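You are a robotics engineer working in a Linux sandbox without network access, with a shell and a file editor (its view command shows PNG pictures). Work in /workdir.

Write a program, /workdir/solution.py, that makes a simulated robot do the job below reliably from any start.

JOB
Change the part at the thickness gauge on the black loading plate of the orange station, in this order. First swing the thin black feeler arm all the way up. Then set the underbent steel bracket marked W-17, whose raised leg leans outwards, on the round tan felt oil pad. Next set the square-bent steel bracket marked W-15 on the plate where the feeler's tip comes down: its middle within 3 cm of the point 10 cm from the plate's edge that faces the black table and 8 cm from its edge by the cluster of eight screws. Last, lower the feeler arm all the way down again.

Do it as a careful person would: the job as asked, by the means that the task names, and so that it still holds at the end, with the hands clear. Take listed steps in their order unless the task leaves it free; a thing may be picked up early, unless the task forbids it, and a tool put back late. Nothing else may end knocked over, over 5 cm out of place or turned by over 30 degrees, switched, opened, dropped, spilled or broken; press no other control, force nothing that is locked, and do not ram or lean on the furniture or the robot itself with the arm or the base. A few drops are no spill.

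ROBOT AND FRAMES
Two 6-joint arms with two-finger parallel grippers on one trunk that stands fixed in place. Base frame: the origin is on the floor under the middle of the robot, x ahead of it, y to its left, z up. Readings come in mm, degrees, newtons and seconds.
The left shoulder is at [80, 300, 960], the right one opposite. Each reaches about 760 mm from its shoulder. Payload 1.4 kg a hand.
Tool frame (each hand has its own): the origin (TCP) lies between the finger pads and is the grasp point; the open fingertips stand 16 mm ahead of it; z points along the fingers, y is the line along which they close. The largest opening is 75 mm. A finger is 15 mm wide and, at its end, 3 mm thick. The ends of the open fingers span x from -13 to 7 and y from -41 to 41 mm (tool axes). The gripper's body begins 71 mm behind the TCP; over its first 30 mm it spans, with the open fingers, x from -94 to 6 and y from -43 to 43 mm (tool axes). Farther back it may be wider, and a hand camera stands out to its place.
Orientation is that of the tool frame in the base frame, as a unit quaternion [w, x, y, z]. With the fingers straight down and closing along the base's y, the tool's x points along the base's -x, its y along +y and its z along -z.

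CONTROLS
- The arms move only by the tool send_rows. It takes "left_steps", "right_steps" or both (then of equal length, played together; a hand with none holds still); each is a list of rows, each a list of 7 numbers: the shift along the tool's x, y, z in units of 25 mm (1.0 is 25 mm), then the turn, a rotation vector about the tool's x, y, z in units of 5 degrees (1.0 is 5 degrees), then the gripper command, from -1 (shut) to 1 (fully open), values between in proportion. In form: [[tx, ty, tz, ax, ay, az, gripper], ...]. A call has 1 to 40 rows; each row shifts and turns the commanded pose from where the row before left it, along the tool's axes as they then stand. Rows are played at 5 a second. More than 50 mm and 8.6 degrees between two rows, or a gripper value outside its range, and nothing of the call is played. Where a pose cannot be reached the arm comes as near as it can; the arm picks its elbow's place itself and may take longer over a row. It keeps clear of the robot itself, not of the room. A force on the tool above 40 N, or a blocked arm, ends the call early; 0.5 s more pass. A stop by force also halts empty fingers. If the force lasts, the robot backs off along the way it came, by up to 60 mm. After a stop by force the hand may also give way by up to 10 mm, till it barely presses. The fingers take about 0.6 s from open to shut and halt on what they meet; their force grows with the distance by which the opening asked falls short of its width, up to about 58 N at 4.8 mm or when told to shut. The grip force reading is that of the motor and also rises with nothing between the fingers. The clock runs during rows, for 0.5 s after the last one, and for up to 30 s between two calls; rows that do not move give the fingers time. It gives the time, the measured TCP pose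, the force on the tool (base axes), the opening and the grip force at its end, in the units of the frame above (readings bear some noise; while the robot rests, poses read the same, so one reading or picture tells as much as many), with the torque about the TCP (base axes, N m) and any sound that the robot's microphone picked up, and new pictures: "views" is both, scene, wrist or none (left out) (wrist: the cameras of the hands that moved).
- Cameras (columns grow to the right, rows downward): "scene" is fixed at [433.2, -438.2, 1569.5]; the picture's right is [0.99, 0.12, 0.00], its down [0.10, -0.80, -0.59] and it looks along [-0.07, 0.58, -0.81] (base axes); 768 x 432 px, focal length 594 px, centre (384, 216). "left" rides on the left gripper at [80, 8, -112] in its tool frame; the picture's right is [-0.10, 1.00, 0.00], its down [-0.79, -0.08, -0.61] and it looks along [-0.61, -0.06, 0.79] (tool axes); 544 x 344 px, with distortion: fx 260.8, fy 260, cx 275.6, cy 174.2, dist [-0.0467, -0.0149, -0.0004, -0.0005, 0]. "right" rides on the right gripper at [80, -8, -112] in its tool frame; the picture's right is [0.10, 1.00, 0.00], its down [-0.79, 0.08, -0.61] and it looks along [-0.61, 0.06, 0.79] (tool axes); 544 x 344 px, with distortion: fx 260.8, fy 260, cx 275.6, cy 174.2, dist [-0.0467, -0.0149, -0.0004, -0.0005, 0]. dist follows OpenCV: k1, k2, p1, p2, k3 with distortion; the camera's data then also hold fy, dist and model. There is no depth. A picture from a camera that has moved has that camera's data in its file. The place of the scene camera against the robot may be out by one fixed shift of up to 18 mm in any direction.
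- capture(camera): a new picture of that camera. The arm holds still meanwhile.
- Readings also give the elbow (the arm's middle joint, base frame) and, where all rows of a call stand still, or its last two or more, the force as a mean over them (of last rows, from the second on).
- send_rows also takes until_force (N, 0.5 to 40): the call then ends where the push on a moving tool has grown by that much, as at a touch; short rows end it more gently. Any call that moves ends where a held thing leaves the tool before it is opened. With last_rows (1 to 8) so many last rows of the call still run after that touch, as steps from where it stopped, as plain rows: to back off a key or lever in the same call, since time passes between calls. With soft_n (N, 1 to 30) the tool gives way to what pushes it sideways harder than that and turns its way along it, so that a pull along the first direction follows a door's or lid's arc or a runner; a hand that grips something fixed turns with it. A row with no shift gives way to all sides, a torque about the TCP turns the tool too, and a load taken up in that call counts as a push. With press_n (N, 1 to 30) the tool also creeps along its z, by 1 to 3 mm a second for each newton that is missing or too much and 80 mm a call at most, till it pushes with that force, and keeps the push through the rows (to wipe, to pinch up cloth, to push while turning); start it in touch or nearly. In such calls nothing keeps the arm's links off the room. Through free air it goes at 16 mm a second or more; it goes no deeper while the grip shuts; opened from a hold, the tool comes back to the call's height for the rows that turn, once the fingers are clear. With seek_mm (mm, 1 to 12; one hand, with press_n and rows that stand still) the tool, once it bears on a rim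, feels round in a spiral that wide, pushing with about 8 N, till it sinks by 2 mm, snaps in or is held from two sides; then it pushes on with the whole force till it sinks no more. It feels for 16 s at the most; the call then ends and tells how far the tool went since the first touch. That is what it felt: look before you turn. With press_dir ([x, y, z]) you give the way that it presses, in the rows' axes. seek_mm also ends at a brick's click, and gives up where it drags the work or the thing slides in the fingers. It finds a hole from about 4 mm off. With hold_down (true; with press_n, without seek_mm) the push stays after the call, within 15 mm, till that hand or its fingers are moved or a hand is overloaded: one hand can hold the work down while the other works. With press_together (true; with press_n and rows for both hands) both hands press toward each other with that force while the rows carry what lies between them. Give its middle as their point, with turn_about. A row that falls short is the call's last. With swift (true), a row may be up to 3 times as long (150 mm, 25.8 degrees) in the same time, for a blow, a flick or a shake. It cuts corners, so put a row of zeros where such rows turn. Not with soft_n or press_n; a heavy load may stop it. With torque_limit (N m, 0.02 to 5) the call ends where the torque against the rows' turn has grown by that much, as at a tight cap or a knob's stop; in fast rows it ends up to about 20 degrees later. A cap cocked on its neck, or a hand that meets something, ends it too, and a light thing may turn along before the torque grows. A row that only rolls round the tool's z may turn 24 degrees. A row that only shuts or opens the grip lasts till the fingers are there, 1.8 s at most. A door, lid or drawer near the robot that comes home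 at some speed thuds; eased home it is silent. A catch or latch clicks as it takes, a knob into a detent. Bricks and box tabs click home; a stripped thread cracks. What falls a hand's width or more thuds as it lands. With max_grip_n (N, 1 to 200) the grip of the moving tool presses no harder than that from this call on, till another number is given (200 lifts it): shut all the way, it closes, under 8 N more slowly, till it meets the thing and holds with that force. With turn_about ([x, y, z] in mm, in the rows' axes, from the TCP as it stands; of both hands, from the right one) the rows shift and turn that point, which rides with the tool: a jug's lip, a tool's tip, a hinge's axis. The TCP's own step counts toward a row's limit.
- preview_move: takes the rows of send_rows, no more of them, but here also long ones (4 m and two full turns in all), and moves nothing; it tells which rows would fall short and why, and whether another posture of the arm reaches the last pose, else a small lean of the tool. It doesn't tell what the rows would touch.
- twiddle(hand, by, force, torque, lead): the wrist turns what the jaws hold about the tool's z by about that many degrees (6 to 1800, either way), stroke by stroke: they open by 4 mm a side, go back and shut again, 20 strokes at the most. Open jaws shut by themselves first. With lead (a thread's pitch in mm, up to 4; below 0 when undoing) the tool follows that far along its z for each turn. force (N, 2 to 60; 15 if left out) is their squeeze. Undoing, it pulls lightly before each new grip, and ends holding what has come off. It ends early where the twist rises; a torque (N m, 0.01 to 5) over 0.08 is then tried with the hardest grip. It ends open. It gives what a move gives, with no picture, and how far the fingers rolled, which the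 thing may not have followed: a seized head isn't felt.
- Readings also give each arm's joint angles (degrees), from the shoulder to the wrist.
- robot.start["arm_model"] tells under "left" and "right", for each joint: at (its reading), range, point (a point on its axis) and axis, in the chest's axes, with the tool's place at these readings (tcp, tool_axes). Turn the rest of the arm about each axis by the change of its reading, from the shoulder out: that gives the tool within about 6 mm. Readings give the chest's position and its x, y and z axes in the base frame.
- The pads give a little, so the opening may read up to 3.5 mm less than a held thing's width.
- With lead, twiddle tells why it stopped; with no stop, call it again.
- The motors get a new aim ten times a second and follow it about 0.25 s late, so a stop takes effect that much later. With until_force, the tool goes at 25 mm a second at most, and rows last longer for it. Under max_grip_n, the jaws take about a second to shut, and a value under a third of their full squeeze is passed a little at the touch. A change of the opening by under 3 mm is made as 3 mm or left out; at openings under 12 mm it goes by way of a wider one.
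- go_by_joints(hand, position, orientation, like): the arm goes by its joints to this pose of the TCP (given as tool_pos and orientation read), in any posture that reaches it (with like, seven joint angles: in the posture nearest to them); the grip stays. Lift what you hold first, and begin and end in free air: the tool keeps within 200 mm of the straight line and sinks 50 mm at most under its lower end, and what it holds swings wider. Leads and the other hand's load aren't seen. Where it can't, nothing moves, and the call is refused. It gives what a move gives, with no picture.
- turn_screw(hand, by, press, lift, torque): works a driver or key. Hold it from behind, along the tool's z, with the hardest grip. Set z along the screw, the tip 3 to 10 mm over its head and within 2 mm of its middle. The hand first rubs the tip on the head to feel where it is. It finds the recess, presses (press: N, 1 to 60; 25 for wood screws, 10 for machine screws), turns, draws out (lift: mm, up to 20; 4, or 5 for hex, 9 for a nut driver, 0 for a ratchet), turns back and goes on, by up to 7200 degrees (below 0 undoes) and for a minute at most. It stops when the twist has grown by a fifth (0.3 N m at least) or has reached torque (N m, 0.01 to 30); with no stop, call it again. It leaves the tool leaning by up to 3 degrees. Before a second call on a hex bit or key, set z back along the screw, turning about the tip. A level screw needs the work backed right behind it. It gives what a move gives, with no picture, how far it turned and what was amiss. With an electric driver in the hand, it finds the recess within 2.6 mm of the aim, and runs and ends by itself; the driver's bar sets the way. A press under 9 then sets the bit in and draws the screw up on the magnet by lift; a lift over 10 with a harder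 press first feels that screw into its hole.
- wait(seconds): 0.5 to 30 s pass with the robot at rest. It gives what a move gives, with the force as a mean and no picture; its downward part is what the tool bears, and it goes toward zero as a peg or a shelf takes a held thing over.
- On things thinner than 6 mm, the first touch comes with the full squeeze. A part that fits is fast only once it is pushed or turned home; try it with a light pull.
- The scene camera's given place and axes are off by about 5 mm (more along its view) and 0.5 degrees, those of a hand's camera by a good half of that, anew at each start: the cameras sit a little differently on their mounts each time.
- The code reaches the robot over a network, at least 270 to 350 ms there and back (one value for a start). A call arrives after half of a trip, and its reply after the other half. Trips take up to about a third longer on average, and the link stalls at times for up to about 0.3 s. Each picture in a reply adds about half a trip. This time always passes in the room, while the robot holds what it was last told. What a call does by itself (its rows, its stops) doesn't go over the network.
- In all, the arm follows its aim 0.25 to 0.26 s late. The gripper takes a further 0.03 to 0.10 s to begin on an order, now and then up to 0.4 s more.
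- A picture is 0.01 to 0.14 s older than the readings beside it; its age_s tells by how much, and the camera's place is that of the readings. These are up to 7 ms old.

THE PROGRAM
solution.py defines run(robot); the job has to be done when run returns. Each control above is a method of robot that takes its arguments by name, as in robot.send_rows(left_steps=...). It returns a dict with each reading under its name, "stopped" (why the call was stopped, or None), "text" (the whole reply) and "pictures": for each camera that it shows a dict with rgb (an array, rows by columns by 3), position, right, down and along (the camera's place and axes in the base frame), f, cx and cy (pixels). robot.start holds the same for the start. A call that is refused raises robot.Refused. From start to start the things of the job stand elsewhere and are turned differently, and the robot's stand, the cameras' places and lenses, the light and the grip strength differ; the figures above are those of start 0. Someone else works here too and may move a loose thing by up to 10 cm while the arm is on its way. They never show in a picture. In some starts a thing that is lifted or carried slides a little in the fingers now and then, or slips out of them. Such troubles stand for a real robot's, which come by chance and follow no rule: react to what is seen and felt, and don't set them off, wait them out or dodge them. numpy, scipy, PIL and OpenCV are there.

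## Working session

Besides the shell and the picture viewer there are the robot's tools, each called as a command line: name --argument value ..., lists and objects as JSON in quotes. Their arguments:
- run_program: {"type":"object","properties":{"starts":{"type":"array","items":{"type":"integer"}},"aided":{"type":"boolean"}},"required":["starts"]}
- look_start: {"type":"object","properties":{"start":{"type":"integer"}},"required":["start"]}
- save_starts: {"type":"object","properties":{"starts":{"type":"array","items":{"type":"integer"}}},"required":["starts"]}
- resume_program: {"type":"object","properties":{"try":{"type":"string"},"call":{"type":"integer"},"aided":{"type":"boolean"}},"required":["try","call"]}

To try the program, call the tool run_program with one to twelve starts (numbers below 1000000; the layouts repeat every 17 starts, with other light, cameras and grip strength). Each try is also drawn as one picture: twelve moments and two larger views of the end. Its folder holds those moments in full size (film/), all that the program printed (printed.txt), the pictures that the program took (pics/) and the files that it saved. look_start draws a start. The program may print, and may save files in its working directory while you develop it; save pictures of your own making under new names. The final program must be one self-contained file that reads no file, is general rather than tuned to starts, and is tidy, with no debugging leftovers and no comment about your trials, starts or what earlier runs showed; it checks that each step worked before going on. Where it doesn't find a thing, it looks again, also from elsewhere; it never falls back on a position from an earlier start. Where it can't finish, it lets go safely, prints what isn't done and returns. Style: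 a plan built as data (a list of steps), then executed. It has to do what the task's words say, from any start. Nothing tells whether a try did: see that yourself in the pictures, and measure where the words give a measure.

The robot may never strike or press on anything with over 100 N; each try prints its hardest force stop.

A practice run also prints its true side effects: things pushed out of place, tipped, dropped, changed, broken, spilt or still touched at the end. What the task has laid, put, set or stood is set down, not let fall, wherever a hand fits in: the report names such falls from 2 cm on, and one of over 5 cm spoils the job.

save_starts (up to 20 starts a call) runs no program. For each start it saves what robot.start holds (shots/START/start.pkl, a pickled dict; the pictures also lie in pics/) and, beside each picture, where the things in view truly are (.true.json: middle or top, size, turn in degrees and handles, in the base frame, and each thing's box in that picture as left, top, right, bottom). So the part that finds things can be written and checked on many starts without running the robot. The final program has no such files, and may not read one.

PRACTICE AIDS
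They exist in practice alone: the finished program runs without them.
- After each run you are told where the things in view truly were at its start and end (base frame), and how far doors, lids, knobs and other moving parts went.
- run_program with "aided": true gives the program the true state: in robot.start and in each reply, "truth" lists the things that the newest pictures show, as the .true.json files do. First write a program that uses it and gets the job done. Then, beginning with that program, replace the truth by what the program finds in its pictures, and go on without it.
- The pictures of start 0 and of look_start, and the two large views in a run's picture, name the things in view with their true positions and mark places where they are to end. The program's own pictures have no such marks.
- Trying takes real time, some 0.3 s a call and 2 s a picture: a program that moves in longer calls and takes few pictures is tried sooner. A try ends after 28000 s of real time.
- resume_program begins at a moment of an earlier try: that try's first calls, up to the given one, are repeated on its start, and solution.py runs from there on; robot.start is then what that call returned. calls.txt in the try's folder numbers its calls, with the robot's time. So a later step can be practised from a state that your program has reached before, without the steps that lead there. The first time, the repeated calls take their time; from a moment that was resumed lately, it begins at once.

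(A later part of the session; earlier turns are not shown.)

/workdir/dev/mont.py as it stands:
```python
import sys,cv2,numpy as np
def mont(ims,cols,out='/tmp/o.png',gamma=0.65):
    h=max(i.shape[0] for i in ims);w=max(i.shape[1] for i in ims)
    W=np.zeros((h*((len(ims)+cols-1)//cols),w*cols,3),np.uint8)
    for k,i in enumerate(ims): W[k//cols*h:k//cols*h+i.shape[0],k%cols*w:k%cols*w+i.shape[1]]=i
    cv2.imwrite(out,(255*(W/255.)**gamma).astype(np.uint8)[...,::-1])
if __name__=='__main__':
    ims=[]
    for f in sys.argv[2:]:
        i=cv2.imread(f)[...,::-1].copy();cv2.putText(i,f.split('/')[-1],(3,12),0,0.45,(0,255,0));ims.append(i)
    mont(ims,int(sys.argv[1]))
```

```bash
cd /workdir; ls . dev runs; cat dev/p1_base.py
```

```text
.:
dev
pics
runs
shots
solution.py
start0

dev:
common.py
feas.py
feas2.py
feas3.py
grip.py
kin.py
mont.py
ortho.py
p1_base.py
p2_see.py
scenecams.pkl
screws0.py
t1.py
t2.py
t3.py
t4.py
t5.py
tower.py
tri.py
views1.pkl
vis.py

runs:
002_start3
"""Change the part at the thickness gauge.

The station is found by the screw heads on its loading plate.  They also tell, for every picture,
where its camera and the hand under it truly are.  Brackets, pad and feeler arm are found by
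fitting their outlines to the pictures; grips and paths are chosen by reach and clearance.

Lengths are mm, angles degrees, poses 4 x 4 matrices.  Unless said otherwise they are in the
plate frame: x along the feeler's hinge towards the tower, y from the hinge to the feeler's tip,
z up from the top of the plate.
"""
import itertools
from collections import namedtuple
from functools import lru_cache

import cv2
import numpy as np
from numpy.linalg import inv, norm
from scipy.optimize import least_squares
from scipy.spatial.transform import Rotation


class Trouble(Exception):
    """A step did not go as it should."""


# ---------------------------------------------------------------- geometry

X, Y, Z = np.eye(3)


def pose(axes=np.eye(3), place=(0, 0, 0)):
    axes, place = np.asarray(axes, float), np.asarray(place, float)
    T = np.zeros(np.broadcast_shapes(axes.shape[:-2], place.shape[:-1]) + (4, 4))
    T[..., :3, :3], T[..., :3, 3], T[..., 3, 3] = axes, place, 1
    return T


def shift(place):
    return pose(place=place)


def turn(vector, about=(0, 0, 0)):
    """Turns by rotation vectors about a point."""
    vector = np.asarray(vector, float)
    axes = Rotation.from_rotvec(np.radians(vector.reshape(-1, 3))).as_matrix()
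    return pose(axes.reshape(vector.shape + (3,)), about) @ shift(np.negative(about))


def turn_of(T):
    return np.degrees(Rotation.from_matrix(T[..., :3, :3]).as_rotvec())


def place_of(T):
    return T[..., :3, 3]


def yaw_of(T):
    return np.degrees(np.arctan2(T[..., 1, 0], T[..., 0, 0]))


def tilt_of(T):
    return np.degrees(np.arccos(np.clip(T[..., 2, 2], -1, 1)))


def frame(y, z, place):
    """Poses from their y and z axes."""
    y, z = np.broadcast_arrays(y, z)
    x = unit(np.cross(y, z))
    return pose(np.stack([x, np.cross(unit(z), x), unit(z)], -1), place)


def apply(T, points):
    return np.asarray(points) @ np.swapaxes(T[..., :3, :3], -1, -2) + T[..., None, :3, 3]


def unit(v):
    return v / np.maximum(norm(v, axis=-1, keepdims=True), 1e-9)


def dot(a, b):
    return np.sum(a * b, -1)


def ramp(value, low, high):
    return np.clip((value - low) / (high - low), 0, 1)


def grid(*axes):
    return np.array(list(itertools.product(*axes)), float)


def through(poses, mm=10.0, degrees=4.0):
    """Small straight steps through these poses."""
    path = [poses[0]]
    for a, b in zip(poses, poses[1:]):
        way, swing = place_of(b) - place_of(a), turn_of(inv(a) @ b)
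        parts = np.linspace(0, 1, int(max(norm(way) / mm, norm(swing) / degrees)) + 2)[1:, None]
        path += list(shift(parts * way) @ a @ turn(parts * swing))


Solid = namedtuple("Solid", "pose half rounding")


def box(x, y, z, rounding=0.0):
    spans = np.array([x, y, z], float)
    return Solid(shift(spans.mean(1)), (spans[:, 1] - spans[:, 0]) / 2, rounding)


def strip(line, width, thickness):
    """The boxes of a strip that is bent along a line in the y-z plane."""
    return [Solid(frame(b - a, np.cross(X, b - a), (a + b) / 2),
                  np.array([width, norm(b - a), thickness]) / 2, 0.0)
            for a, b in zip(line, line[1:])]


def put(T, solids):
    return [solid._replace(pose=T @ solid.pose) for solid in solids]


def distance(solids, points):
    """Distance of each point from the nearest solid, negative inside."""
    flat = np.ascontiguousarray(points.reshape(-1, 3).T, np.float32)
    best = np.full(flat.shape[1], 1e3, np.float32)

    def outside(a, b):
        return np.sqrt(np.maximum(a, 0) ** 2 + np.maximum(b, 0) ** 2) + np.minimum(np.maximum(a, b), 0)

    for T, half, rounding in solids:
        back = inv(T).astype(np.float32)
        core = np.float32(half - (rounding, rounding, 0))
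        x, y, z = abs(back[:3, :3] @ flat + back[:3, 3:]) - core[:, None]
        best = np.minimum(best, outside(outside(x, y) - rounding, z))
    return best.reshape(points.shape[:-1])


def clearance(solids, poses, balls):
    """Room between the solids and a body of balls (x, y, z, radius), for each of its poses."""
    return (distance(solids, apply(poses, balls[:, :3])) - balls[:, 3]).min(-1)


# ---------------------------------------------------------------- what the things are like

PLATE_HEIGHT = 800.0
PLATE = [box((-62, 182), (100, 340), (-800, 0))]
PLATE_MIDDLE = np.array([60.0, 220.0, 0.0])
STATION = [box((180, 295), (-62, 195), (-800, 72)),     # orange tower beside the plate
           box((215, 270), (35, 180), (0, 165)),        # its clamps
           box((262, 290), (0, 228), (0, 250))]         # its black frame
SCREWS = np.array(
    [(-51.8, 320.1), (-8.7, 321.1), (33.5, 322.0), (96.8, 322.3), (160.2, 322.3), (-38.8, 252.7),
     (3.4, 253.7), (41.8, 255.7), (96.7, 255.8), (160.3, 255.6), (36.7, 192.3), (94.0, 192.5),
     (160.4, 192.6), (36.7, 152.3), (88.7, 152.2), (157.4, 149.3), (34.8, 115.0), (84.8, 115.0),
     *grid((-40.7, -20.7), (123.9, 145.0, 166.2, 187.3))]) @ np.eye(2, 3)
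GAUGE_SPOT = np.array([14.0, 200.0, 0.0])

HINGE = np.array([0.0, 0.0, -35.0])
DOWN, UP = 0.0, 40.0
FEELER_LINE = np.array([(0, 0, -30), (0, 42, 0), (0, 102, 17), (0, 170, 31), (0, 224, 31)], float)
FEELER_BAR = strip(FEELER_LINE, 10, 14)
FEELER_KNOB = [box((-9, 9), (203, 221), (38, 50), 9.0)]
FEELER_TIP = [box((-4, 4), (209, 217), (0, 24), 4.0)]

# A bracket's frame lies under its middle, with y towards the raised leg: toe, bend, top edge.
PROFILES = {"W-15": np.array([(0, -25.0, 1.5), (0, 23.5, 1.5), (0, 23.5, 40.0)]),
            "W-17": np.array([(0, -36.5, 1.5), (0, 13.0, 1.5), (0, 35.3, 33.2)])}
BRACKET_WIDTH, SHEET = 60.0, 3.0
PAD_HEIGHT = 19.0
SOLIDS = {"feeler": FEELER_BAR + FEELER_KNOB + FEELER_TIP,
          "pad": [box((-41, 41), (-41, 41), (0, PAD_HEIGHT), 41.0)],
          **{name: strip(line, BRACKET_WIDTH, SHEET) for name, line in PROFILES.items()}}

# Sections of a finger in the tool frame: z, x of its back edge, thickness.
FINGER = [(14.5, -11, 3), (7, -13, 4.5), (0, -16, 6), (-9, -21, 7), (-19, -27, 10), (-30, -34, 13),
          (-40, -45, 16), (-50, -68, 18), (-61, -94, 19)]


def feeler_pose(angle):
    return turn(np.multiply.outer(angle, X), HINGE)


@lru_cache(None)
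def hand_balls(side, opening):
    """Fingers, body, wrist and camera of a hand, as balls in its tool frame."""
    lean = 0.1 if side == "left" else -0.1
    balls = [(x, sign * (opening + thick) / 2, z, thick / 2)
             for z, back, thick in FINGER for sign in (-1, 1)
             for x in np.linspace(back + thick / 2, 6 - thick / 2,
                                  int((6 - back - thick) / (6 + thick / 2)) + 2)]
    balls += [(x, y, -81, 14) for x in (-82, -57, -31, -6) for y in (-32, -11, 11, 32)]
    balls += [(-44, 0, z, 34) for z in (-110, -140, -170)]
    balls += [(x, lean * x, -119, 7) for x in range(-5, 70, 12)] + [(86, 80 * lean, -119, 19)]
    return np.array(balls, float)


@lru_cache(None)
def bracket_balls(name):
    line = PROFILES[name]
    return np.array([(x, *point[1:], SHEET / 2) for a, b in zip(line, line[1:])
                     for point in np.linspace(a, b, 5) for x in np.linspace(-29, 29, 9)])


# How a thing looks: points along its edges, spots that do (weight above 0) or do not have its
# tone, and the flat faces with which it hides parts of itself.
Look = namedtuple("Look", "edges tangents spots weights tone screens")


def look_of(lines, spots=(), tone="steel", screens=(), spacing=6.0):
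    edges = [(a + (b - a) * (i + 0.5) / n, unit(b - a))
             for line in map(np.asarray, lines) for a, b in zip(line, line[1:])
             for n in [int(norm(b - a) / spacing) + 1] for i in range(n)]
    spots = np.array(spots, float).reshape(-1, 4)
    return Look(*np.swapaxes(edges, 0, 1), spots[:, :3], spots[:, 3], tone, screens)


def circle(middle, radius, corners):
    a = np.linspace(0, 2 * np.pi, corners + 1)
    return middle + radius * np.c_[np.cos(a), np.sin(a), 0 * a]


def bracket_look(name):
    toe, bend, top = line = PROFILES[name]
    half = X * BRACKET_WIDTH / 2
    holes = [toe + (x, 12, 1.5) for x in (-18, 18)]
    lines = [line - half, line + half, *[(p - half, p + half) for p in line]]
    lines += [circle(hole, 3.5, 6) for hole in holes]
    across = (-25, -12, 0, 12, 25)
    spots = [(x, toe[1] + y, SHEET, 1.0) for x in across for y in (4, 22, 32, 42)]
    spots += [(*(x * X + bend + part * (top - bend)), 0.4) for x in across for part in (0.35, 0.8)]
    spots += [(*hole, -1.0) for hole in holes]
    return look_of(lines, spots, screens=SOLIDS[name])


def pad_look():
    rings = [(10, 5, 1), (22, 10, 1), (34, 24, 1), (40, 24, -1)]
    spots = [(*p, weight) for radius, count, weight in rings
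             for p in circle(PAD_HEIGHT * Z, radius, count)[1:]]
    return look_of([circle((PAD_HEIGHT - 3) * Z, 41, 32)], spots, "felt", spacing=9)


LOOKS = {"pad": pad_look(), **{name: bracket_look(name) for name in PROFILES},
         "feeler": look_of([FEELER_LINE + (x, 0, z) for x in (-5, 5) for z in (-7, 7)],
                           [(*p, 1.5) for p in circle((0, 212, 46), 4, 6)[1:]], spacing=8)}
```

```bash
cd /workdir; cat dev/p2_see.py; cat dev/kin.py; cat dev/common.py; cat dev/t5.py
```

```text
# ---------------------------------------------------------------- seeing

class View:
    """A picture.  Its camera's pose is `read` in the base frame and `pose` in the plate frame."""

    def __init__(self, picture):
        self.rgb = np.asarray(picture["rgb"], np.float32)
        self.read = self.pose = frame(picture["down"], picture["along"], picture["position"])
        self.focal = np.array([picture["f"], picture.get("fy", picture["f"])], float)
        self.centre = np.array([picture["cx"], picture["cy"]], float) - 0.5
        self.lens = np.array(picture.get("dist", np.zeros(5)), float)
        self.smooth = cv2.GaussianBlur(self.rgb, (0, 0), 0.7)
        self.light = np.log(self.smooth.mean(2) + 12)
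        self.depth = np.full(self.light.shape, 1e4, np.float32)
        self.tones = {"steel": np.zeros_like(self.light)}
        self.edge_maps = {}

    def pixels(self, local):
        """Where points given in the camera's frame show in the picture."""
        depth = np.maximum(local[..., 2], 1e-2)
        x, y = np.clip(local[..., 0] / depth, -9, 9), np.clip(local[..., 1] / depth, -9, 9)
        k1, k2, p1, p2, k3 = self.lens.tolist()
        (fx, fy), (cx, cy) = self.focal.tolist(), self.centre.tolist()
        r2 = np.minimum(x * x + y * y, 2.2)
        gain = 1 + r2 * (k1 + r2 * (k2 + r2 * k3)) + 2 * (p1 * y + p2 * x)
        return np.stack([(x * gain + p2 * r2) * fx + cx, (y * gain + p1 * r2) * fy + cy], -1)

    def project(self, points, camera=None):
        return self.pixels(apply(inv(self.pose if camera is None else camera), points))

    @staticmethod
    def sample(image, pixels):
        return cv2.remap(image, np.asarray(pixels, np.float32), None, cv2.INTER_LINEAR)

    def rings(self, low, high, z=0.0, step=1.0, least=0.55):
        """Places at height z that look like a screw head: a bright ring round a dark socket."""
        x, y = np.meshgrid(np.arange(low[0], high[0], step), np.arange(low[1], high[1], step))
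        pixels = self.project(np.stack([x, y, np.full_like(x, z)], -1))
        reach = int(11 / step)
        radius = np.hypot(*np.mgrid[-reach:reach + 1, -reach:reach + 1]) * step
        ring = cv2.GaussianBlur(np.float32((radius > 3) & (radius < 8)), (0, 0), 1.1 / step)
        flat = self.sample(self.rgb.min(2), pixels)
        score = np.pad(cv2.matchTemplate(flat, ring, cv2.TM_CCOEFF_NORMED), reach)
        head = np.uint8(radius < 8.5)
        whole = cv2.erode(self.sample(np.ones_like(self.light), pixels), head) > 0.9
        i, j = np.nonzero((score == cv2.dilate(score, head)) & (score > least) & whole)

        def summit(a, b, c):
            return step * np.clip((a - c) / np.minimum(2 * (a - 2 * b + c), -1e-6), -1, 1)

        found = np.c_[x[i, j] + summit(score[i, j - 1], score[i, j], score[i, j + 1]),
                      y[i, j] + summit(score[i - 1, j], score[i, j], score[i + 1, j]),
                      np.full(len(i), z)]
        return found[np.argsort(-score[i, j])[:45]]

    def register(self, guess, about, mm, degrees):
        """Sets the camera's pose from the screws, near a guess.  Gives how many of them fit."""
        spread = np.repeat([mm, degrees], 3)

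        def camera(x):
            return shift(x[:3]) @ turn(x[3:], about) @ guess

        def solve(screws, seen, x):
            def misfit(x):
                return np.r_[(self.project(screws, camera(x)) - seen).ravel() / 0.4, x / spread]
            return least_squares(misfit, x, method="lm").x

        def tighten(x, seen, tolerances):
            for tolerance in tolerances:
                gaps = norm(self.project(SCREWS, camera(x))[:, None] - seen, axis=2)
                fit = gaps.min(1) < tolerance
                x = solve(SCREWS[fit], seen[gaps.argmin(1)[fit]], x)
            gaps = norm(self.project(SCREWS, camera(x))[:, None] - seen, axis=2).min(1)
            merit = np.maximum(1 - (gaps / 2) ** 2, 0).sum() - 0.1 * dot(x / spread, x / spread)
            return merit, int(np.sum(gaps < 1.3)), x

        self.pose = guess
        found = self.rings((-120, 40), (240, 400))
        seen = self.project(found)
        fits = [tighten(solve(SCREWS[i], seen[j], np.zeros(6)), seen, (5, 2.5))
                for i, j in match_screws(found, degrees=15, mm=70, scale=0.2)]
        if not fits:
            return 0
        x = max(fits, key=lambda fit: fit[0])[2]
        self.pose = camera(x)
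        found = self.rings((-75, 90), (185, 345), step=0.7, least=0.65)
        _, count, x = tighten(x, self.project(found) if len(found) > 3 else seen, (3, 1.3))
        self.pose = camera(x)
        return count

    def prepare(self, solids, balls):
        """Notes what the solids and balls hide, and what has the tone of steel or of felt."""
        shapes = []
        local = apply(inv(self.pose), balls[:, :3])
        for middle, radius in zip(local, balls[:, 3] + 2):
            if middle[2] > radius + 25:
                shapes.append(apply(frame(Y, middle, middle), circle(0, radius, 10)))
        for T, half, _ in solids:
            corners = apply(T, grid(*zip(-half, half)))
            corners[:, 2] = np.maximum(corners[:, 2], -20)
            shapes.append(apply(inv(self.pose), corners))
        self.depth[:] = 1e4
        for shape in sorted(shapes, key=lambda shape: -shape[:, 2].mean()):
            if shape[:, 2].min() > 10:
                outline = cv2.convexHull(np.int32(self.pixels(shape).round()))
                cv2.fillConvexPoly(self.depth, outline, float(shape[:, 2].mean()))
        bare = self.project(grid(range(-55, 176, 6), range(106, 335, 6), [0]))[None]
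        levels = self.sample(self.light, bare)[self.sample(self.depth, bare) > 9e3]
        black = np.percentile(levels if len(levels) > 20 else self.light, 40)
        hue, strength, _ = cv2.split(cv2.cvtColor(self.smooth / 255, cv2.COLOR_RGB2HSV))
        bright = ramp(self.light - black, 0.25, 0.6)
        felt = bright * ramp(hue, 22, 30) * ramp(hue, 75, 62) * ramp(strength, 0.2, 0.3)
        self.tones = {"steel": np.float32(bright - felt), "felt": np.float32(felt)}

    def edges(self, blur):
        """Blurred edges of the picture, as cosine and sine of twice their direction."""
        blur = round(float(np.clip(blur, 0.9, 8)) * 3) / 3
        if blur not in self.edge_maps:
            gx, gy = [cv2.Sobel(self.light, cv2.CV_32F, i, 1 - i) / 8 for i in (1, 0)]
            thin = cv2.Canny(np.int16(gx * 1e3), np.int16(gy * 1e3), 22, 40, L2gradient=True) > 0
            size = np.hypot(gx, gy) + 1e-6
            weight = thin * ramp(size, 0, 0.09) * 2.5 * blur / size ** 2
            doubled = np.dstack([(gy * gy - gx * gx) * weight, -2 * gx * gy * weight])
            self.edge_maps[blur] = cv2.GaussianBlur(np.float32(doubled), (0, 0), blur)
        return self.edge_maps[blur]

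    def rate(self, look, poses, blur):
        """For each pose of a thing: the evidence for it, and the most that there could be."""
        local = np.float32(inv(self.pose) @ poses)
        count = len(look.edges)
        points = np.float32(np.r_[look.edges, look.spots])
        ahead = apply(local, points)
        pixels = self.pixels(ahead)
        shown = (self.sample(self.depth, pixels) > ahead[..., 2]) & (ahead[..., 2] > 20)
        eye = place_of(inv(local))
        for T, half, _ in look.screens:
            a, b = [np.float32(apply(inv(T), p)) for p in (points, eye[:, None])]
            part = a[:, 2] / (a[:, 2] - b[..., 2] + 1e-6)
            inside = [abs(a[:, k] + part * (b[..., k] - a[:, k])) < half[k] for k in (0, 1)]
            shown &= ~((abs(a[:, 2]) > 2) & (part > 0) & (part < 1) & inside[0] & inside[1])
        way = self.pixels(apply(local, np.float32(look.edges + look.tangents))) - pixels[:, :count]
        dx, dy = way[..., 0], way[..., 1]
        scale = self.focal[0] / max(float(np.median(norm(place_of(local), axis=-1))), 80)
        seen = self.sample(self.edges(blur * scale), pixels[:, :count])
        fit = (seen[..., 0] * (dx * dx - dy * dy) + seen[..., 1] * 2 * dx * dy)
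        fit = np.clip(fit / (dx * dx + dy * dy + 1e-6), -0.1, 1.2) - 0.25
        tone = (self.sample(self.tones[look.tone], pixels)[:, count:] - 0.5) * look.weights
        best = np.r_[np.full(count, 0.75), abs(look.weights) / 2]
        return np.array([dot(np.c_[fit, tone], shown), shown @ best])


def match_screws(found, degrees, mm, scale):
    """The best few ways of pairing found rings with the plate's screws, as index arrays."""
    a, b = [np.complex64(p[:, 0] + 1j * p[:, 1]) for p in (SCREWS, found)]
    i, j = np.nonzero(abs(abs(a[:, None] - a) - 60) < 42)
    k, m = np.nonzero(np.triu(abs(abs(b[:, None] - b) - 62) < 46))
    ratio = (b[m] - b[k]) / (a[j] - a[i])[:, None]
    p, q = np.nonzero((abs(abs(ratio) - 1) < scale) & (abs(np.angle(ratio, deg=True)) <= degrees)
                      & (abs(b[k] - a[i][:, None]) < mm))
    if not len(p):
        return []
    gaps = abs(((a - a[i[p], None]) * ratio[p, q, None] + b[k[q], None])[..., None] - b)
    near, partner = gaps.min(2), gaps.argmin(2)
    ways = []
    for h in np.argsort(-np.maximum(1 - (near / 7) ** 2, 0).sum(1))[:400]:
        pairs = {(screw, partner[h, screw]) for screw in np.flatnonzero(near[h] < 7)}
        if len(ways) < 6 and all(len(pairs & way) < max(2, len(pairs) / 2) for way in ways):
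            ways.append(pairs)
    return [np.array(sorted(way)).T for way in ways]


def find_plate(view):
    """The number of screws that one picture shows, and the plate frame in the base frame."""
    view.pose = view.read
    found = view.rings((100, -750), (950, 750), PLATE_HEIGHT, least=0.65)
    results = [(0, None)]
    for i, j in match_screws(found, degrees=180, mm=np.inf, scale=0.08)[:3]:
        a, b = SCREWS[i] - SCREWS[i].mean(0), found[j] - found[j].mean(0)
        yaw = np.degrees(np.arctan2(np.cross(a, b)[:, 2].sum(), np.sum(a * b)))
        plate = shift(found[j].mean(0)) @ turn(yaw * Z) @ shift(-SCREWS[i].mean(0))
        guess = inv(plate) @ view.read
        results.append((view.register(guess, place_of(guess), 15, 1.5), plate))
    return max(results, key=lambda result: result[0])


Sighting = namedtuple("Sighting", "pose evidence quality")


def rate(views, look, poses, blur):
    return np.concatenate([sum(view.rate(look, poses[i:i + 2000], blur) for view in views)
                           for i in range(0, len(poses), 2000)], 1)


def refine(views, look, pose_of, spread, blurs=(2.5, 1.8, 1.2, 1.2, 1.0, 1.0, 1.0)):
    """The best fit among the poses pose_of(x), for x within about `spread` of zero."""
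    spread = np.array(spread, float)
    dice = np.random.default_rng(0)
    middle, scatter = np.zeros(len(spread)), np.eye(len(spread))
    for blur in blurs:
        tries = np.r_[[middle], dice.multivariate_normal(middle, scatter, 90 * len(spread))]
        merit = rate(views, look, pose_of(tries * spread), blur)[0] - 0.2 * dot(tries, tries)
        best = tries[np.argsort(-merit)[:6 * len(spread)]]
        middle, scatter = best.mean(0), 1.5 * np.atleast_2d(np.cov(best.T)) + 0.1 * scatter
    found = pose_of(middle[None] * spread)
    evidence, possible = rate(views, look, found, 1.2)[:, 0]
    return Sighting(found[0], evidence, evidence / (possible + 8))


def sliding(T):
    """Poses near T on the same level, by x, y and yaw."""
    return lambda x: shift(x * (1, 1, 0)) @ turn(x * Z, place_of(T)) @ T


def tumbling(T):
    return lambda x: shift(x[:, :3]) @ turn(x[:, 3:], place_of(T)) @ T


def search(views, name, rest=np.eye(4), keep=4):
    """The likeliest poses, all over the plate, of a thing that lies as `rest` says."""
    look = LOOKS[name]
    patch = apply(rest, look.spots[look.weights == 1]).mean(0)
    places = grid(range(-72, 193, 4), range(88, 353, 4), [0])
    probes = (places + patch)[:, None] + circle(0, 9, 6)[1:]
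    tone = shown = 0
    for view in views:
        pixels = view.project(probes)
        free = view.sample(view.depth, pixels) > 9e3
        tone, shown = tone + dot(view.sample(view.tones[look.tone], pixels), free), shown + free.sum(1)
    places = places[np.argsort(-tone / (shown + 3))[:600]]
    yaws = np.arange(0, 360, 360 if name == "pad" else 9)
    poses = shift(places)[:, None] @ turn(np.outer(yaws, Z)) @ shift(-patch * (1, 1, 0)) @ rest
    poses = poses.reshape(-1, 4, 4)
    merit = rate(views, look, poses, 2.5)[0]
    marks = apply(poses, [20 * Y, -20 * Y])
    sightings = []
    for _ in range(keep):
        best = merit.argmax()
        sightings.append(refine(views, look, sliding(poses[best]), (2.5, 2.5, 4)))
        merit[norm(marks - marks[best], axis=-1).max(1) < 22] = -np.inf
    return sorted(sightings, key=lambda sighting: -sighting.evidence)

from vis import *
def unit(v): return v/np.maximum(np.linalg.norm(v,axis=-1,keepdims=True),1e-9)
def dot(a,b): return np.sum(a*b,-1)
class Kin:
    def __init__(self, model, chest):
        use=[0,1,3,4,5,6]
        self.at=np.array(model['at'])[use]; self.range=np.array(model['range'])[use]
        self.point=np.array(model['point'])[use]+chest; self.axis=unit(np.array(model['axis'])[use])
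        self.tool=pose(Rotation.from_matrix(np.array(model['tool_axes']).T).as_matrix(),np.array(model['tcp'])+chest)
        P,A=self.point,self.axis
        wrist=P[4]+A[4]*((P[5]-P[4])@A[4])
        self.wrist=apply(inv(self.tool),wrist)
        self.offset=np.linalg.norm((P[1]-P[0])[:2])
        self.links=[np.linalg.norm(v) for v in(P[2]-P[1],P[3]-P[2],wrist-P[3])]
        self.sign=np.ones(6);self.zero=np.zeros(6)
        raw=self.joints(self.tool)
        self.sign=np.sign(self.joints(self.forward(self.at+1))-raw)
        self.zero=self.at-self.sign*raw
    def forward(self,q):
        T=np.eye(4)
        for p,a,d in zip(self.point,self.axis,q-self.at):
            R=turn(a*d);T=T@pose(R,p-R@p)
        return T@self.tool
    def joints(self,T):
        R,p=T[...,:3,:3],T[...,:3,3]
        w=p+R@self.wrist-[*self.point[0,:2],self.point[1,2]]
        yaw=np.arctan2(w[...,1],w[...,0])
        out=np.stack([np.cos(yaw),np.sin(yaw),0*yaw],-1);side=np.cross([0,0,1],out)
        z=R[...,2]
        pitch=np.arctan2(dot(z,out),z[...,2])%(2*np.pi)
        a,b,c=self.links
        r=dot(w,out)-self.offset-c*np.sin(pitch);h=w[...,2]-c*np.cos(pitch)
        elbow=np.arccos(np.clip((r*r+h*h-a*a-b*b)/(2*a*b),-1,1))
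        shoulder=np.arctan2(r,h)-np.arctan2(b*np.sin(elbow),a+b*np.cos(elbow))
        hinge=unit(np.cross(side,z))
        roll=np.arctan2(dot(R[...,1],hinge),dot(R[...,0],hinge))
        raw=np.stack([yaw,shoulder,elbow,pitch-shoulder-elbow,np.arcsin(dot(z,side)),roll],-1)
        return np.degrees(raw)*self.sign+self.zero
import pickle,json,numpy as np,cv2
def load(s):
    d=pickle.load(open(f'/workdir/shots/{s}/start.pkl','rb'))
    t=json.load(open(f'/workdir/shots/{s}/pics/000_scene.true.json'))
    return d,{th['name']:th for th in t['things']}
def proj(c,P):
    P=np.asarray(P,float)-c['position']
    x=P@np.array(c['right']);y=P@np.array(c['down']);z=P@np.array(c['along'])
    x=x/z;y=y/z
    if 'dist' in c:
        k1,k2,p1,p2,k3=c['dist'];r2=x*x+y*y
        k=1+k1*r2+k2*r2**2+k3*r2**3
        x,y=x*k+2*p1*x*y+p2*(r2+2*x*x),y*k+p1*(r2+2*y*y)+2*p2*x*y
    return np.stack([c['cx']+c['f']*x,c['cy']+c.get('fy',c['f'])*y],-1)
def frame(T):
    a=T['thickness feeler arm'];ax=np.array(a['axis']);ax/=np.linalg.norm(ax)
    R=np.array([ax,np.cross([0,0,1],ax),[0,0,1]]).T
    o=np.array(a['pivot'],float);o[2]=800
    return R,o
import common,time,pickle,sys
from mont import mont
exec(open('p1_base.py').read()+open('p2_see.py').read())
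np.set_printoptions(suppress=True,precision=1,linewidth=170)
def qT(r,h): 
    q=r[h+'_orientation'];return pose(Rotation.from_quat([q[1],q[2],q[3],q[0]]).as_matrix(),r[h+'_tool_pos'])
NM={'W-17':'underbent steel bracket','W-15':'steel angle bracket','pad':'felt oil pad'}
def Tof(B,t): return inv(B)@shift([*t['centre'][:2],800])@turn(t['yaw']*Z)
for s in range(17):
    d,T=common.load(s);R,o=common.frame(T);B=pose(R,o)
    t=time.time();sv=View(d['pictures']['scene']);n,P=find_plate(sv)
    print(s,n,place_of(P)-o,'%.1f'%(yaw_of(P)-yaw_of(B)),'%.1fs'%(time.time()-t),end=' ')
    g=inv(P)@sv.read;sv.register(g,place_of(g),15,1);views=[sv];balls=[]
    for h in('left','right'):
        v=View(d['pictures'][h]);tool=inv(P)@qT(d,h);n=v.register(inv(P)@v.read,place_of(tool),15,4);print(h,n,end=' ')
        if n>=6 and len(sys.argv)>1: views.append(v)
        H=hand_balls(h,75);balls.append(np.c_[apply(tool,H[:,:3]),H[:,3]])
    print()
    for v in views: v.prepare(STATION+SOLIDS['feeler'],np.concatenate(balls))
    for k in NM:
        t=time.time();S=search(views,k);tr=Tof(B,T[NM[k]])
        print('   ',k,'%.1fs'%(time.time()-t),*[f'{place_of(x.pose)[:2]-place_of(tr)[:2]} {(yaw_of(x.pose)-yaw_of(tr)+180)%360-180:.0f} e{x.evidence:.0f} q{x.quality:.2f} |' for x in S[:3]])
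```

```bash
cd /workdir; cat dev/feas3.py; cat dev/feas2.py; cat solution.py; cat dev/mont.py
```

```text
from feas import *
def turns(v): 
    v=np.asarray(v,float);T=np.tile(np.eye(4),(v[...,0].size,1,1));T[:,:3,:3]=turn(v.reshape(-1,3));return T.reshape(*v.shape[:-1],4,4)
def shifts(p):
    p=np.asarray(p,float);T=np.tile(np.eye(4),(*p.shape[:-1],1,1));T[...,:3,3]=p;return T
C=np.array(list(itertools.product((160,185),range(-75,76,15),range(-70,71,10),(0,180),(0,-20,20,-40,40))),float)
X,Yv,Z=np.eye(3)
G0=frame_yz(X,-Z,[0,0,0])
ang=np.array([0,10,20,30,42.])
G=shifts(np.c_[0*C[:,0],C[:,0],np.minimum(31,31+(C[:,0]-170)*.2)])[:,None]@turns(C[:,1,None]*Yv)[:,None]@turns((C[:,2,None]+C[:,4,None]*ang/40)[...,None]*X)@G0@turns(C[:,3,None]*Z)[:,None]@pose(p=[4,0,0])
TT=np.array([feelT(a) for a in ang])@G
TT=np.concatenate([TT[:,:1]@pose(p=[0,0,-40]),TT,TT[:,-1:]@pose(p=[0,0,-40])],1)
for s in range(17):
    d,T=load(s);R,o=frame(T);B=pose(R,o)
    K={h:Kin(d['arm_model'][h],np.array([0,0,960])) for h in('left','right')}
    A,W,P=[Tof(B,T[k]) for k in['underbent steel bracket','steel angle bracket','felt oil pad']]
    print('start',s,o)
    obs=STATION+put(P,PAD)+put(A,BR['W-17'])+put(W,BR['W-15'])
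    for h,k in K.items():
        m=margin(k,B,TT).min(1);i=np.nonzero(m>3)[0]
        if not len(i): print(h,'none');continue
        H=hand(30,1 if h=='left' else -1)
        c=np.minimum(clear(obs,TT[i,:3],H).min(1),clear(PLATE,TT[i,:3],H).min(1)+12)
        c=np.minimum(c,clear(FEELER[4:],G[i],hand(10,1)).min(1)+15)
        sc=np.minimum(m[i],c)
        for sl in (0,20,40):
            out=[]
            for be in (0,15,30,45,60,75):
                j=np.nonzero((abs(C[i,4])==sl)&(abs(C[i,1])==be))[0]
                if len(j): j=j[sc[j].argmax()];out.append(f'{sc[j]:.0f}{C[i[j]].astype(int).tolist()}'.replace(' ',''))
            print('  ',h[0],sl,*out)
from feas import *
bp=np.array([(x,23.5,z,1.5) for x in range(-30,31,6) for z in(2,20,38)]+[(x,y,1.5,1.5) for x in(-29,0,29) for y in(-24,-12,0,12)])
Y=[(y,du,dv) for y in range(0,360,10) for du in range(-18,19,6) for dv in range(-18,19,6) if np.hypot(du,dv)<=19]
YT=np.array([pose(turn([0,0,y]),[13+du,200+dv,0]) for y,du,dv in Y]);c=clear(FEELER[:-1],YT,bp);c=np.minimum(c,clear(FEELER,YT,bp[:33]))
keep=[]
for y in range(0,360,10):
    i=[i for i in range(len(Y)) if Y[i][0]==y and c[i]>10]
    if i: keep.append(min(i,key=lambda i:np.hypot(*Y[i][1:])))
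print([Y[i] for i in keep]);YT=YT[keep];Y=[Y[i] for i in keep]
for s in range(17):
    d,T=load(s);R,o=frame(T);B=pose(R,o)
    K={h:Kin(d['arm_model'][h],np.array([0,0,960])) for h in('left','right')}
    A,W,P=[Tof(B,T[k]) for k in['underbent steel bracket','steel angle bracket','felt oil pad']]
    print('start',s,W[:2,3],turn_of(W[:3,:3])[2].round(),P[:2,3])
    name='W-15'
    for fa in(40,0):
        obs=STATION+put(feelT(fa),FEELER)+put(P@pose(p=[0,0,3]),PAD)+(put(A,BR['W-17']) if fa==0 else [])
        obs2=STATION+put(feelT(40),FEELER)+put(P@pose(p=[0,0,3]),PAD)
        for h,k in K.items():
            res={}
            for kind,f,ph,x0,w,G in grasps(name):
              for al in([0] if kind=='width' else [0,-15,15,-30,30,-45,45]):
                piv=(W@G)[:3,3];S0=pose(turn([0,0,al]),piv)@pose(p=-piv)@W
                Ts=np.array([S0@G,pose(p=[0,0,20])@S0@G,S0@G@pose(p=[0,0,-45])]);m=margin(k,B,Ts).min()
                if m<3: continue
                H=hand(w+abs(al)*.6,1 if h=='left' else -1);c=min(clear(obs,Ts,H).min(),clear(PLATE,Ts,H).min()+12)
                if al: c=min(c,clear(obs,S0,bp)+8)
                if c<0: continue
                H=hand(w,1 if h=='left' else -1)
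                Tp=np.stack([YT@G,pose(p=[0,0,20])@YT@G],1);mp=margin(k,B,Tp).min(1);cp=clear(obs2,Tp[:,0],H)
                sc=np.minimum(np.minimum(mp,cp),min(m,c));i=sc.argmax();key=kind[0]+str(abs(al))
                if sc[i]>res.get(key,(-9,))[0]: res[key]=(round(sc[i]),f'a{al} f{f} ph{ph} x{x0} m{m:.0f} c{c:.0f} yaw{Y[i][0]} mp{mp[i]:.0f} cp{cp[i]:.0f}')
            print('   ',fa,h[0],{k:v[0] for k,v in sorted(res.items())},max(res.values())[1] if res else '')
import numpy as np, pickle
from scipy.spatial.transform import Rotation as Ro
def qR(q): return Ro.from_quat([q[1],q[2],q[3],q[0]]).as_matrix()
def rot(ax,deg): return Ro.from_rotvec(np.array(ax,float)*np.radians(deg)).as_matrix()
DOWN=np.diag([-1.,1,-1])
def run(robot):
    log=[]
    st=robot.start
    T={t['name']:t for t in (st['truth']['things'] if isinstance(st['truth'],dict) else st['truth'])}
    cmd={h:(np.array(st[h+'_tool_pos']),qR(st[h+'_orientation'])) for h in('left','right')}
    def move(h,p,R,g=1.,views='wrist',still=2):
        p0,R0=cmd[h];p=np.array(p,float)
        rv=Ro.from_matrix(R0.T@R).as_rotvec()
        n=int(max(np.linalg.norm(p-p0)/20,np.degrees(np.linalg.norm(rv))/6))+1
        rows=[];Rc=R0
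        for i in range(n):
            rows.append([*(Rc.T@(p-p0)/n/25),*(np.degrees(rv)/n/5),g]);Rc=Rc@Ro.from_rotvec(rv/n).as_matrix()
        rows+=[[0]*6+[g]]*still
        kw={h+'_steps':[[float(x) for x in r] for r in rows]}
        if views: kw['views']=views
        r=robot.send_rows(**kw);cmd[h]=(p,R)
        print(h,r['t'],r['stopped'],'dp',np.round(r[h+'_tool_pos']-p,1),'dR',np.round(np.degrees(Ro.from_matrix(qR(r[h+'_orientation'])@R.T).as_rotvec()),1),'F',r[h+'_contact_force'],r[h+'_joint angles'],r[h+'_width'],r[h+'_finger_force'])
        log.append(dict(r,hand=h,cmd=(p,R)))
        return r
    for h,sg in(('right',-1),('left',1)):
        p0,R0=cmd[h]
        r=move(h,p0+[0,0,70],R0);print(r['text'])
        move(h,p0+[0,0,70],R0,views=None)
        def O(yaw,tilt,roll=0): return rot([0,0,1],yaw)@rot([0,1,0],-tilt)@DOWN@rot([0,0,1],roll)
        y=-sg*35
        move(h,[420,sg*40,950],O(y,10))
        move(h,[420,sg*40,950],O(y,10),g=-1,still=5)
        move(h,[420,sg*40,950],O(y,10),g=-0.2,still=5,views='both')
        move(h,[420,sg*40,945],O(y,10),g=-0.2,views=None)
        move(h,[420,sg*40,940],O(y,10),g=-0.2,views=None)
        move(h,[420,sg*40,945],O(y,10),g=-0.2,views=None)
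        move(h,[420,sg*40,950],O(y,10),g=-0.2,views=None)
        move(h,[420,sg*40+3,950],O(y,10),g=-0.2,views=None)
        move(h,[420,sg*40+6,950],O(y,10),g=-0.2,views=None)
        move(h,[420,sg*40+3,950],O(y,10),g=-0.2,views=None)
        move(h,[420,sg*40,950],O(y,10),g=-0.2,views=None)
        move(h,[420,sg*40-3,950],O(y,10),g=-0.2)
        move(h,[480,0,930],O(y,25))
        move(h,[480,0,930],O(y,25,70))
        move(h,[480,0,930],O(y,25,-70))
        move(h,[470,sg*30,890],O(y,20),views='both')
        move(h,[540,0,920],O(y,35))
        move(h,[560,0,930],O(y,45,90),views='both')
        move(h,[560,0,940],O(y,40,0),views=None)
        move(h,[560,0,930],O(y,45,-90),views='both')
        move(h,[420,sg*40,950],O(y,10))
        move(h,p0+[0,0,70],R0,views=None)
    print(robot.preview_move(right_steps=[[-10,0,0,0,0,0,1]]))
    r=robot.capture(camera='scene');print(r.keys(),r['text'])
    pickle.dump(log,open('log.pkl','wb'))
import sys,cv2,numpy as np
def mont(ims,cols,out='/tmp/o.png',gamma=0.65):
    h=max(i.shape[0] for i in ims);w=max(i.shape[1] for i in ims)
    W=np.zeros((h*((len(ims)+cols-1)//cols),w*cols,3),np.uint8)
    for k,i in enumerate(ims): W[k//cols*h:k//cols*h+i.shape[0],k%cols*w:k%cols*w+i.shape[1]]=i
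    cv2.imwrite(out,(255*(W/255.)**gamma).astype(np.uint8)[...,::-1])
if __name__=='__main__':
    ims=[]
    for f in sys.argv[2:]:
        i=cv2.imread(f)[...,::-1].copy();cv2.putText(i,f.split('/')[-1],(3,12),0,0.45,(0,255,0));ims.append(i)
    mont(ims,int(sys.argv[1]))
```

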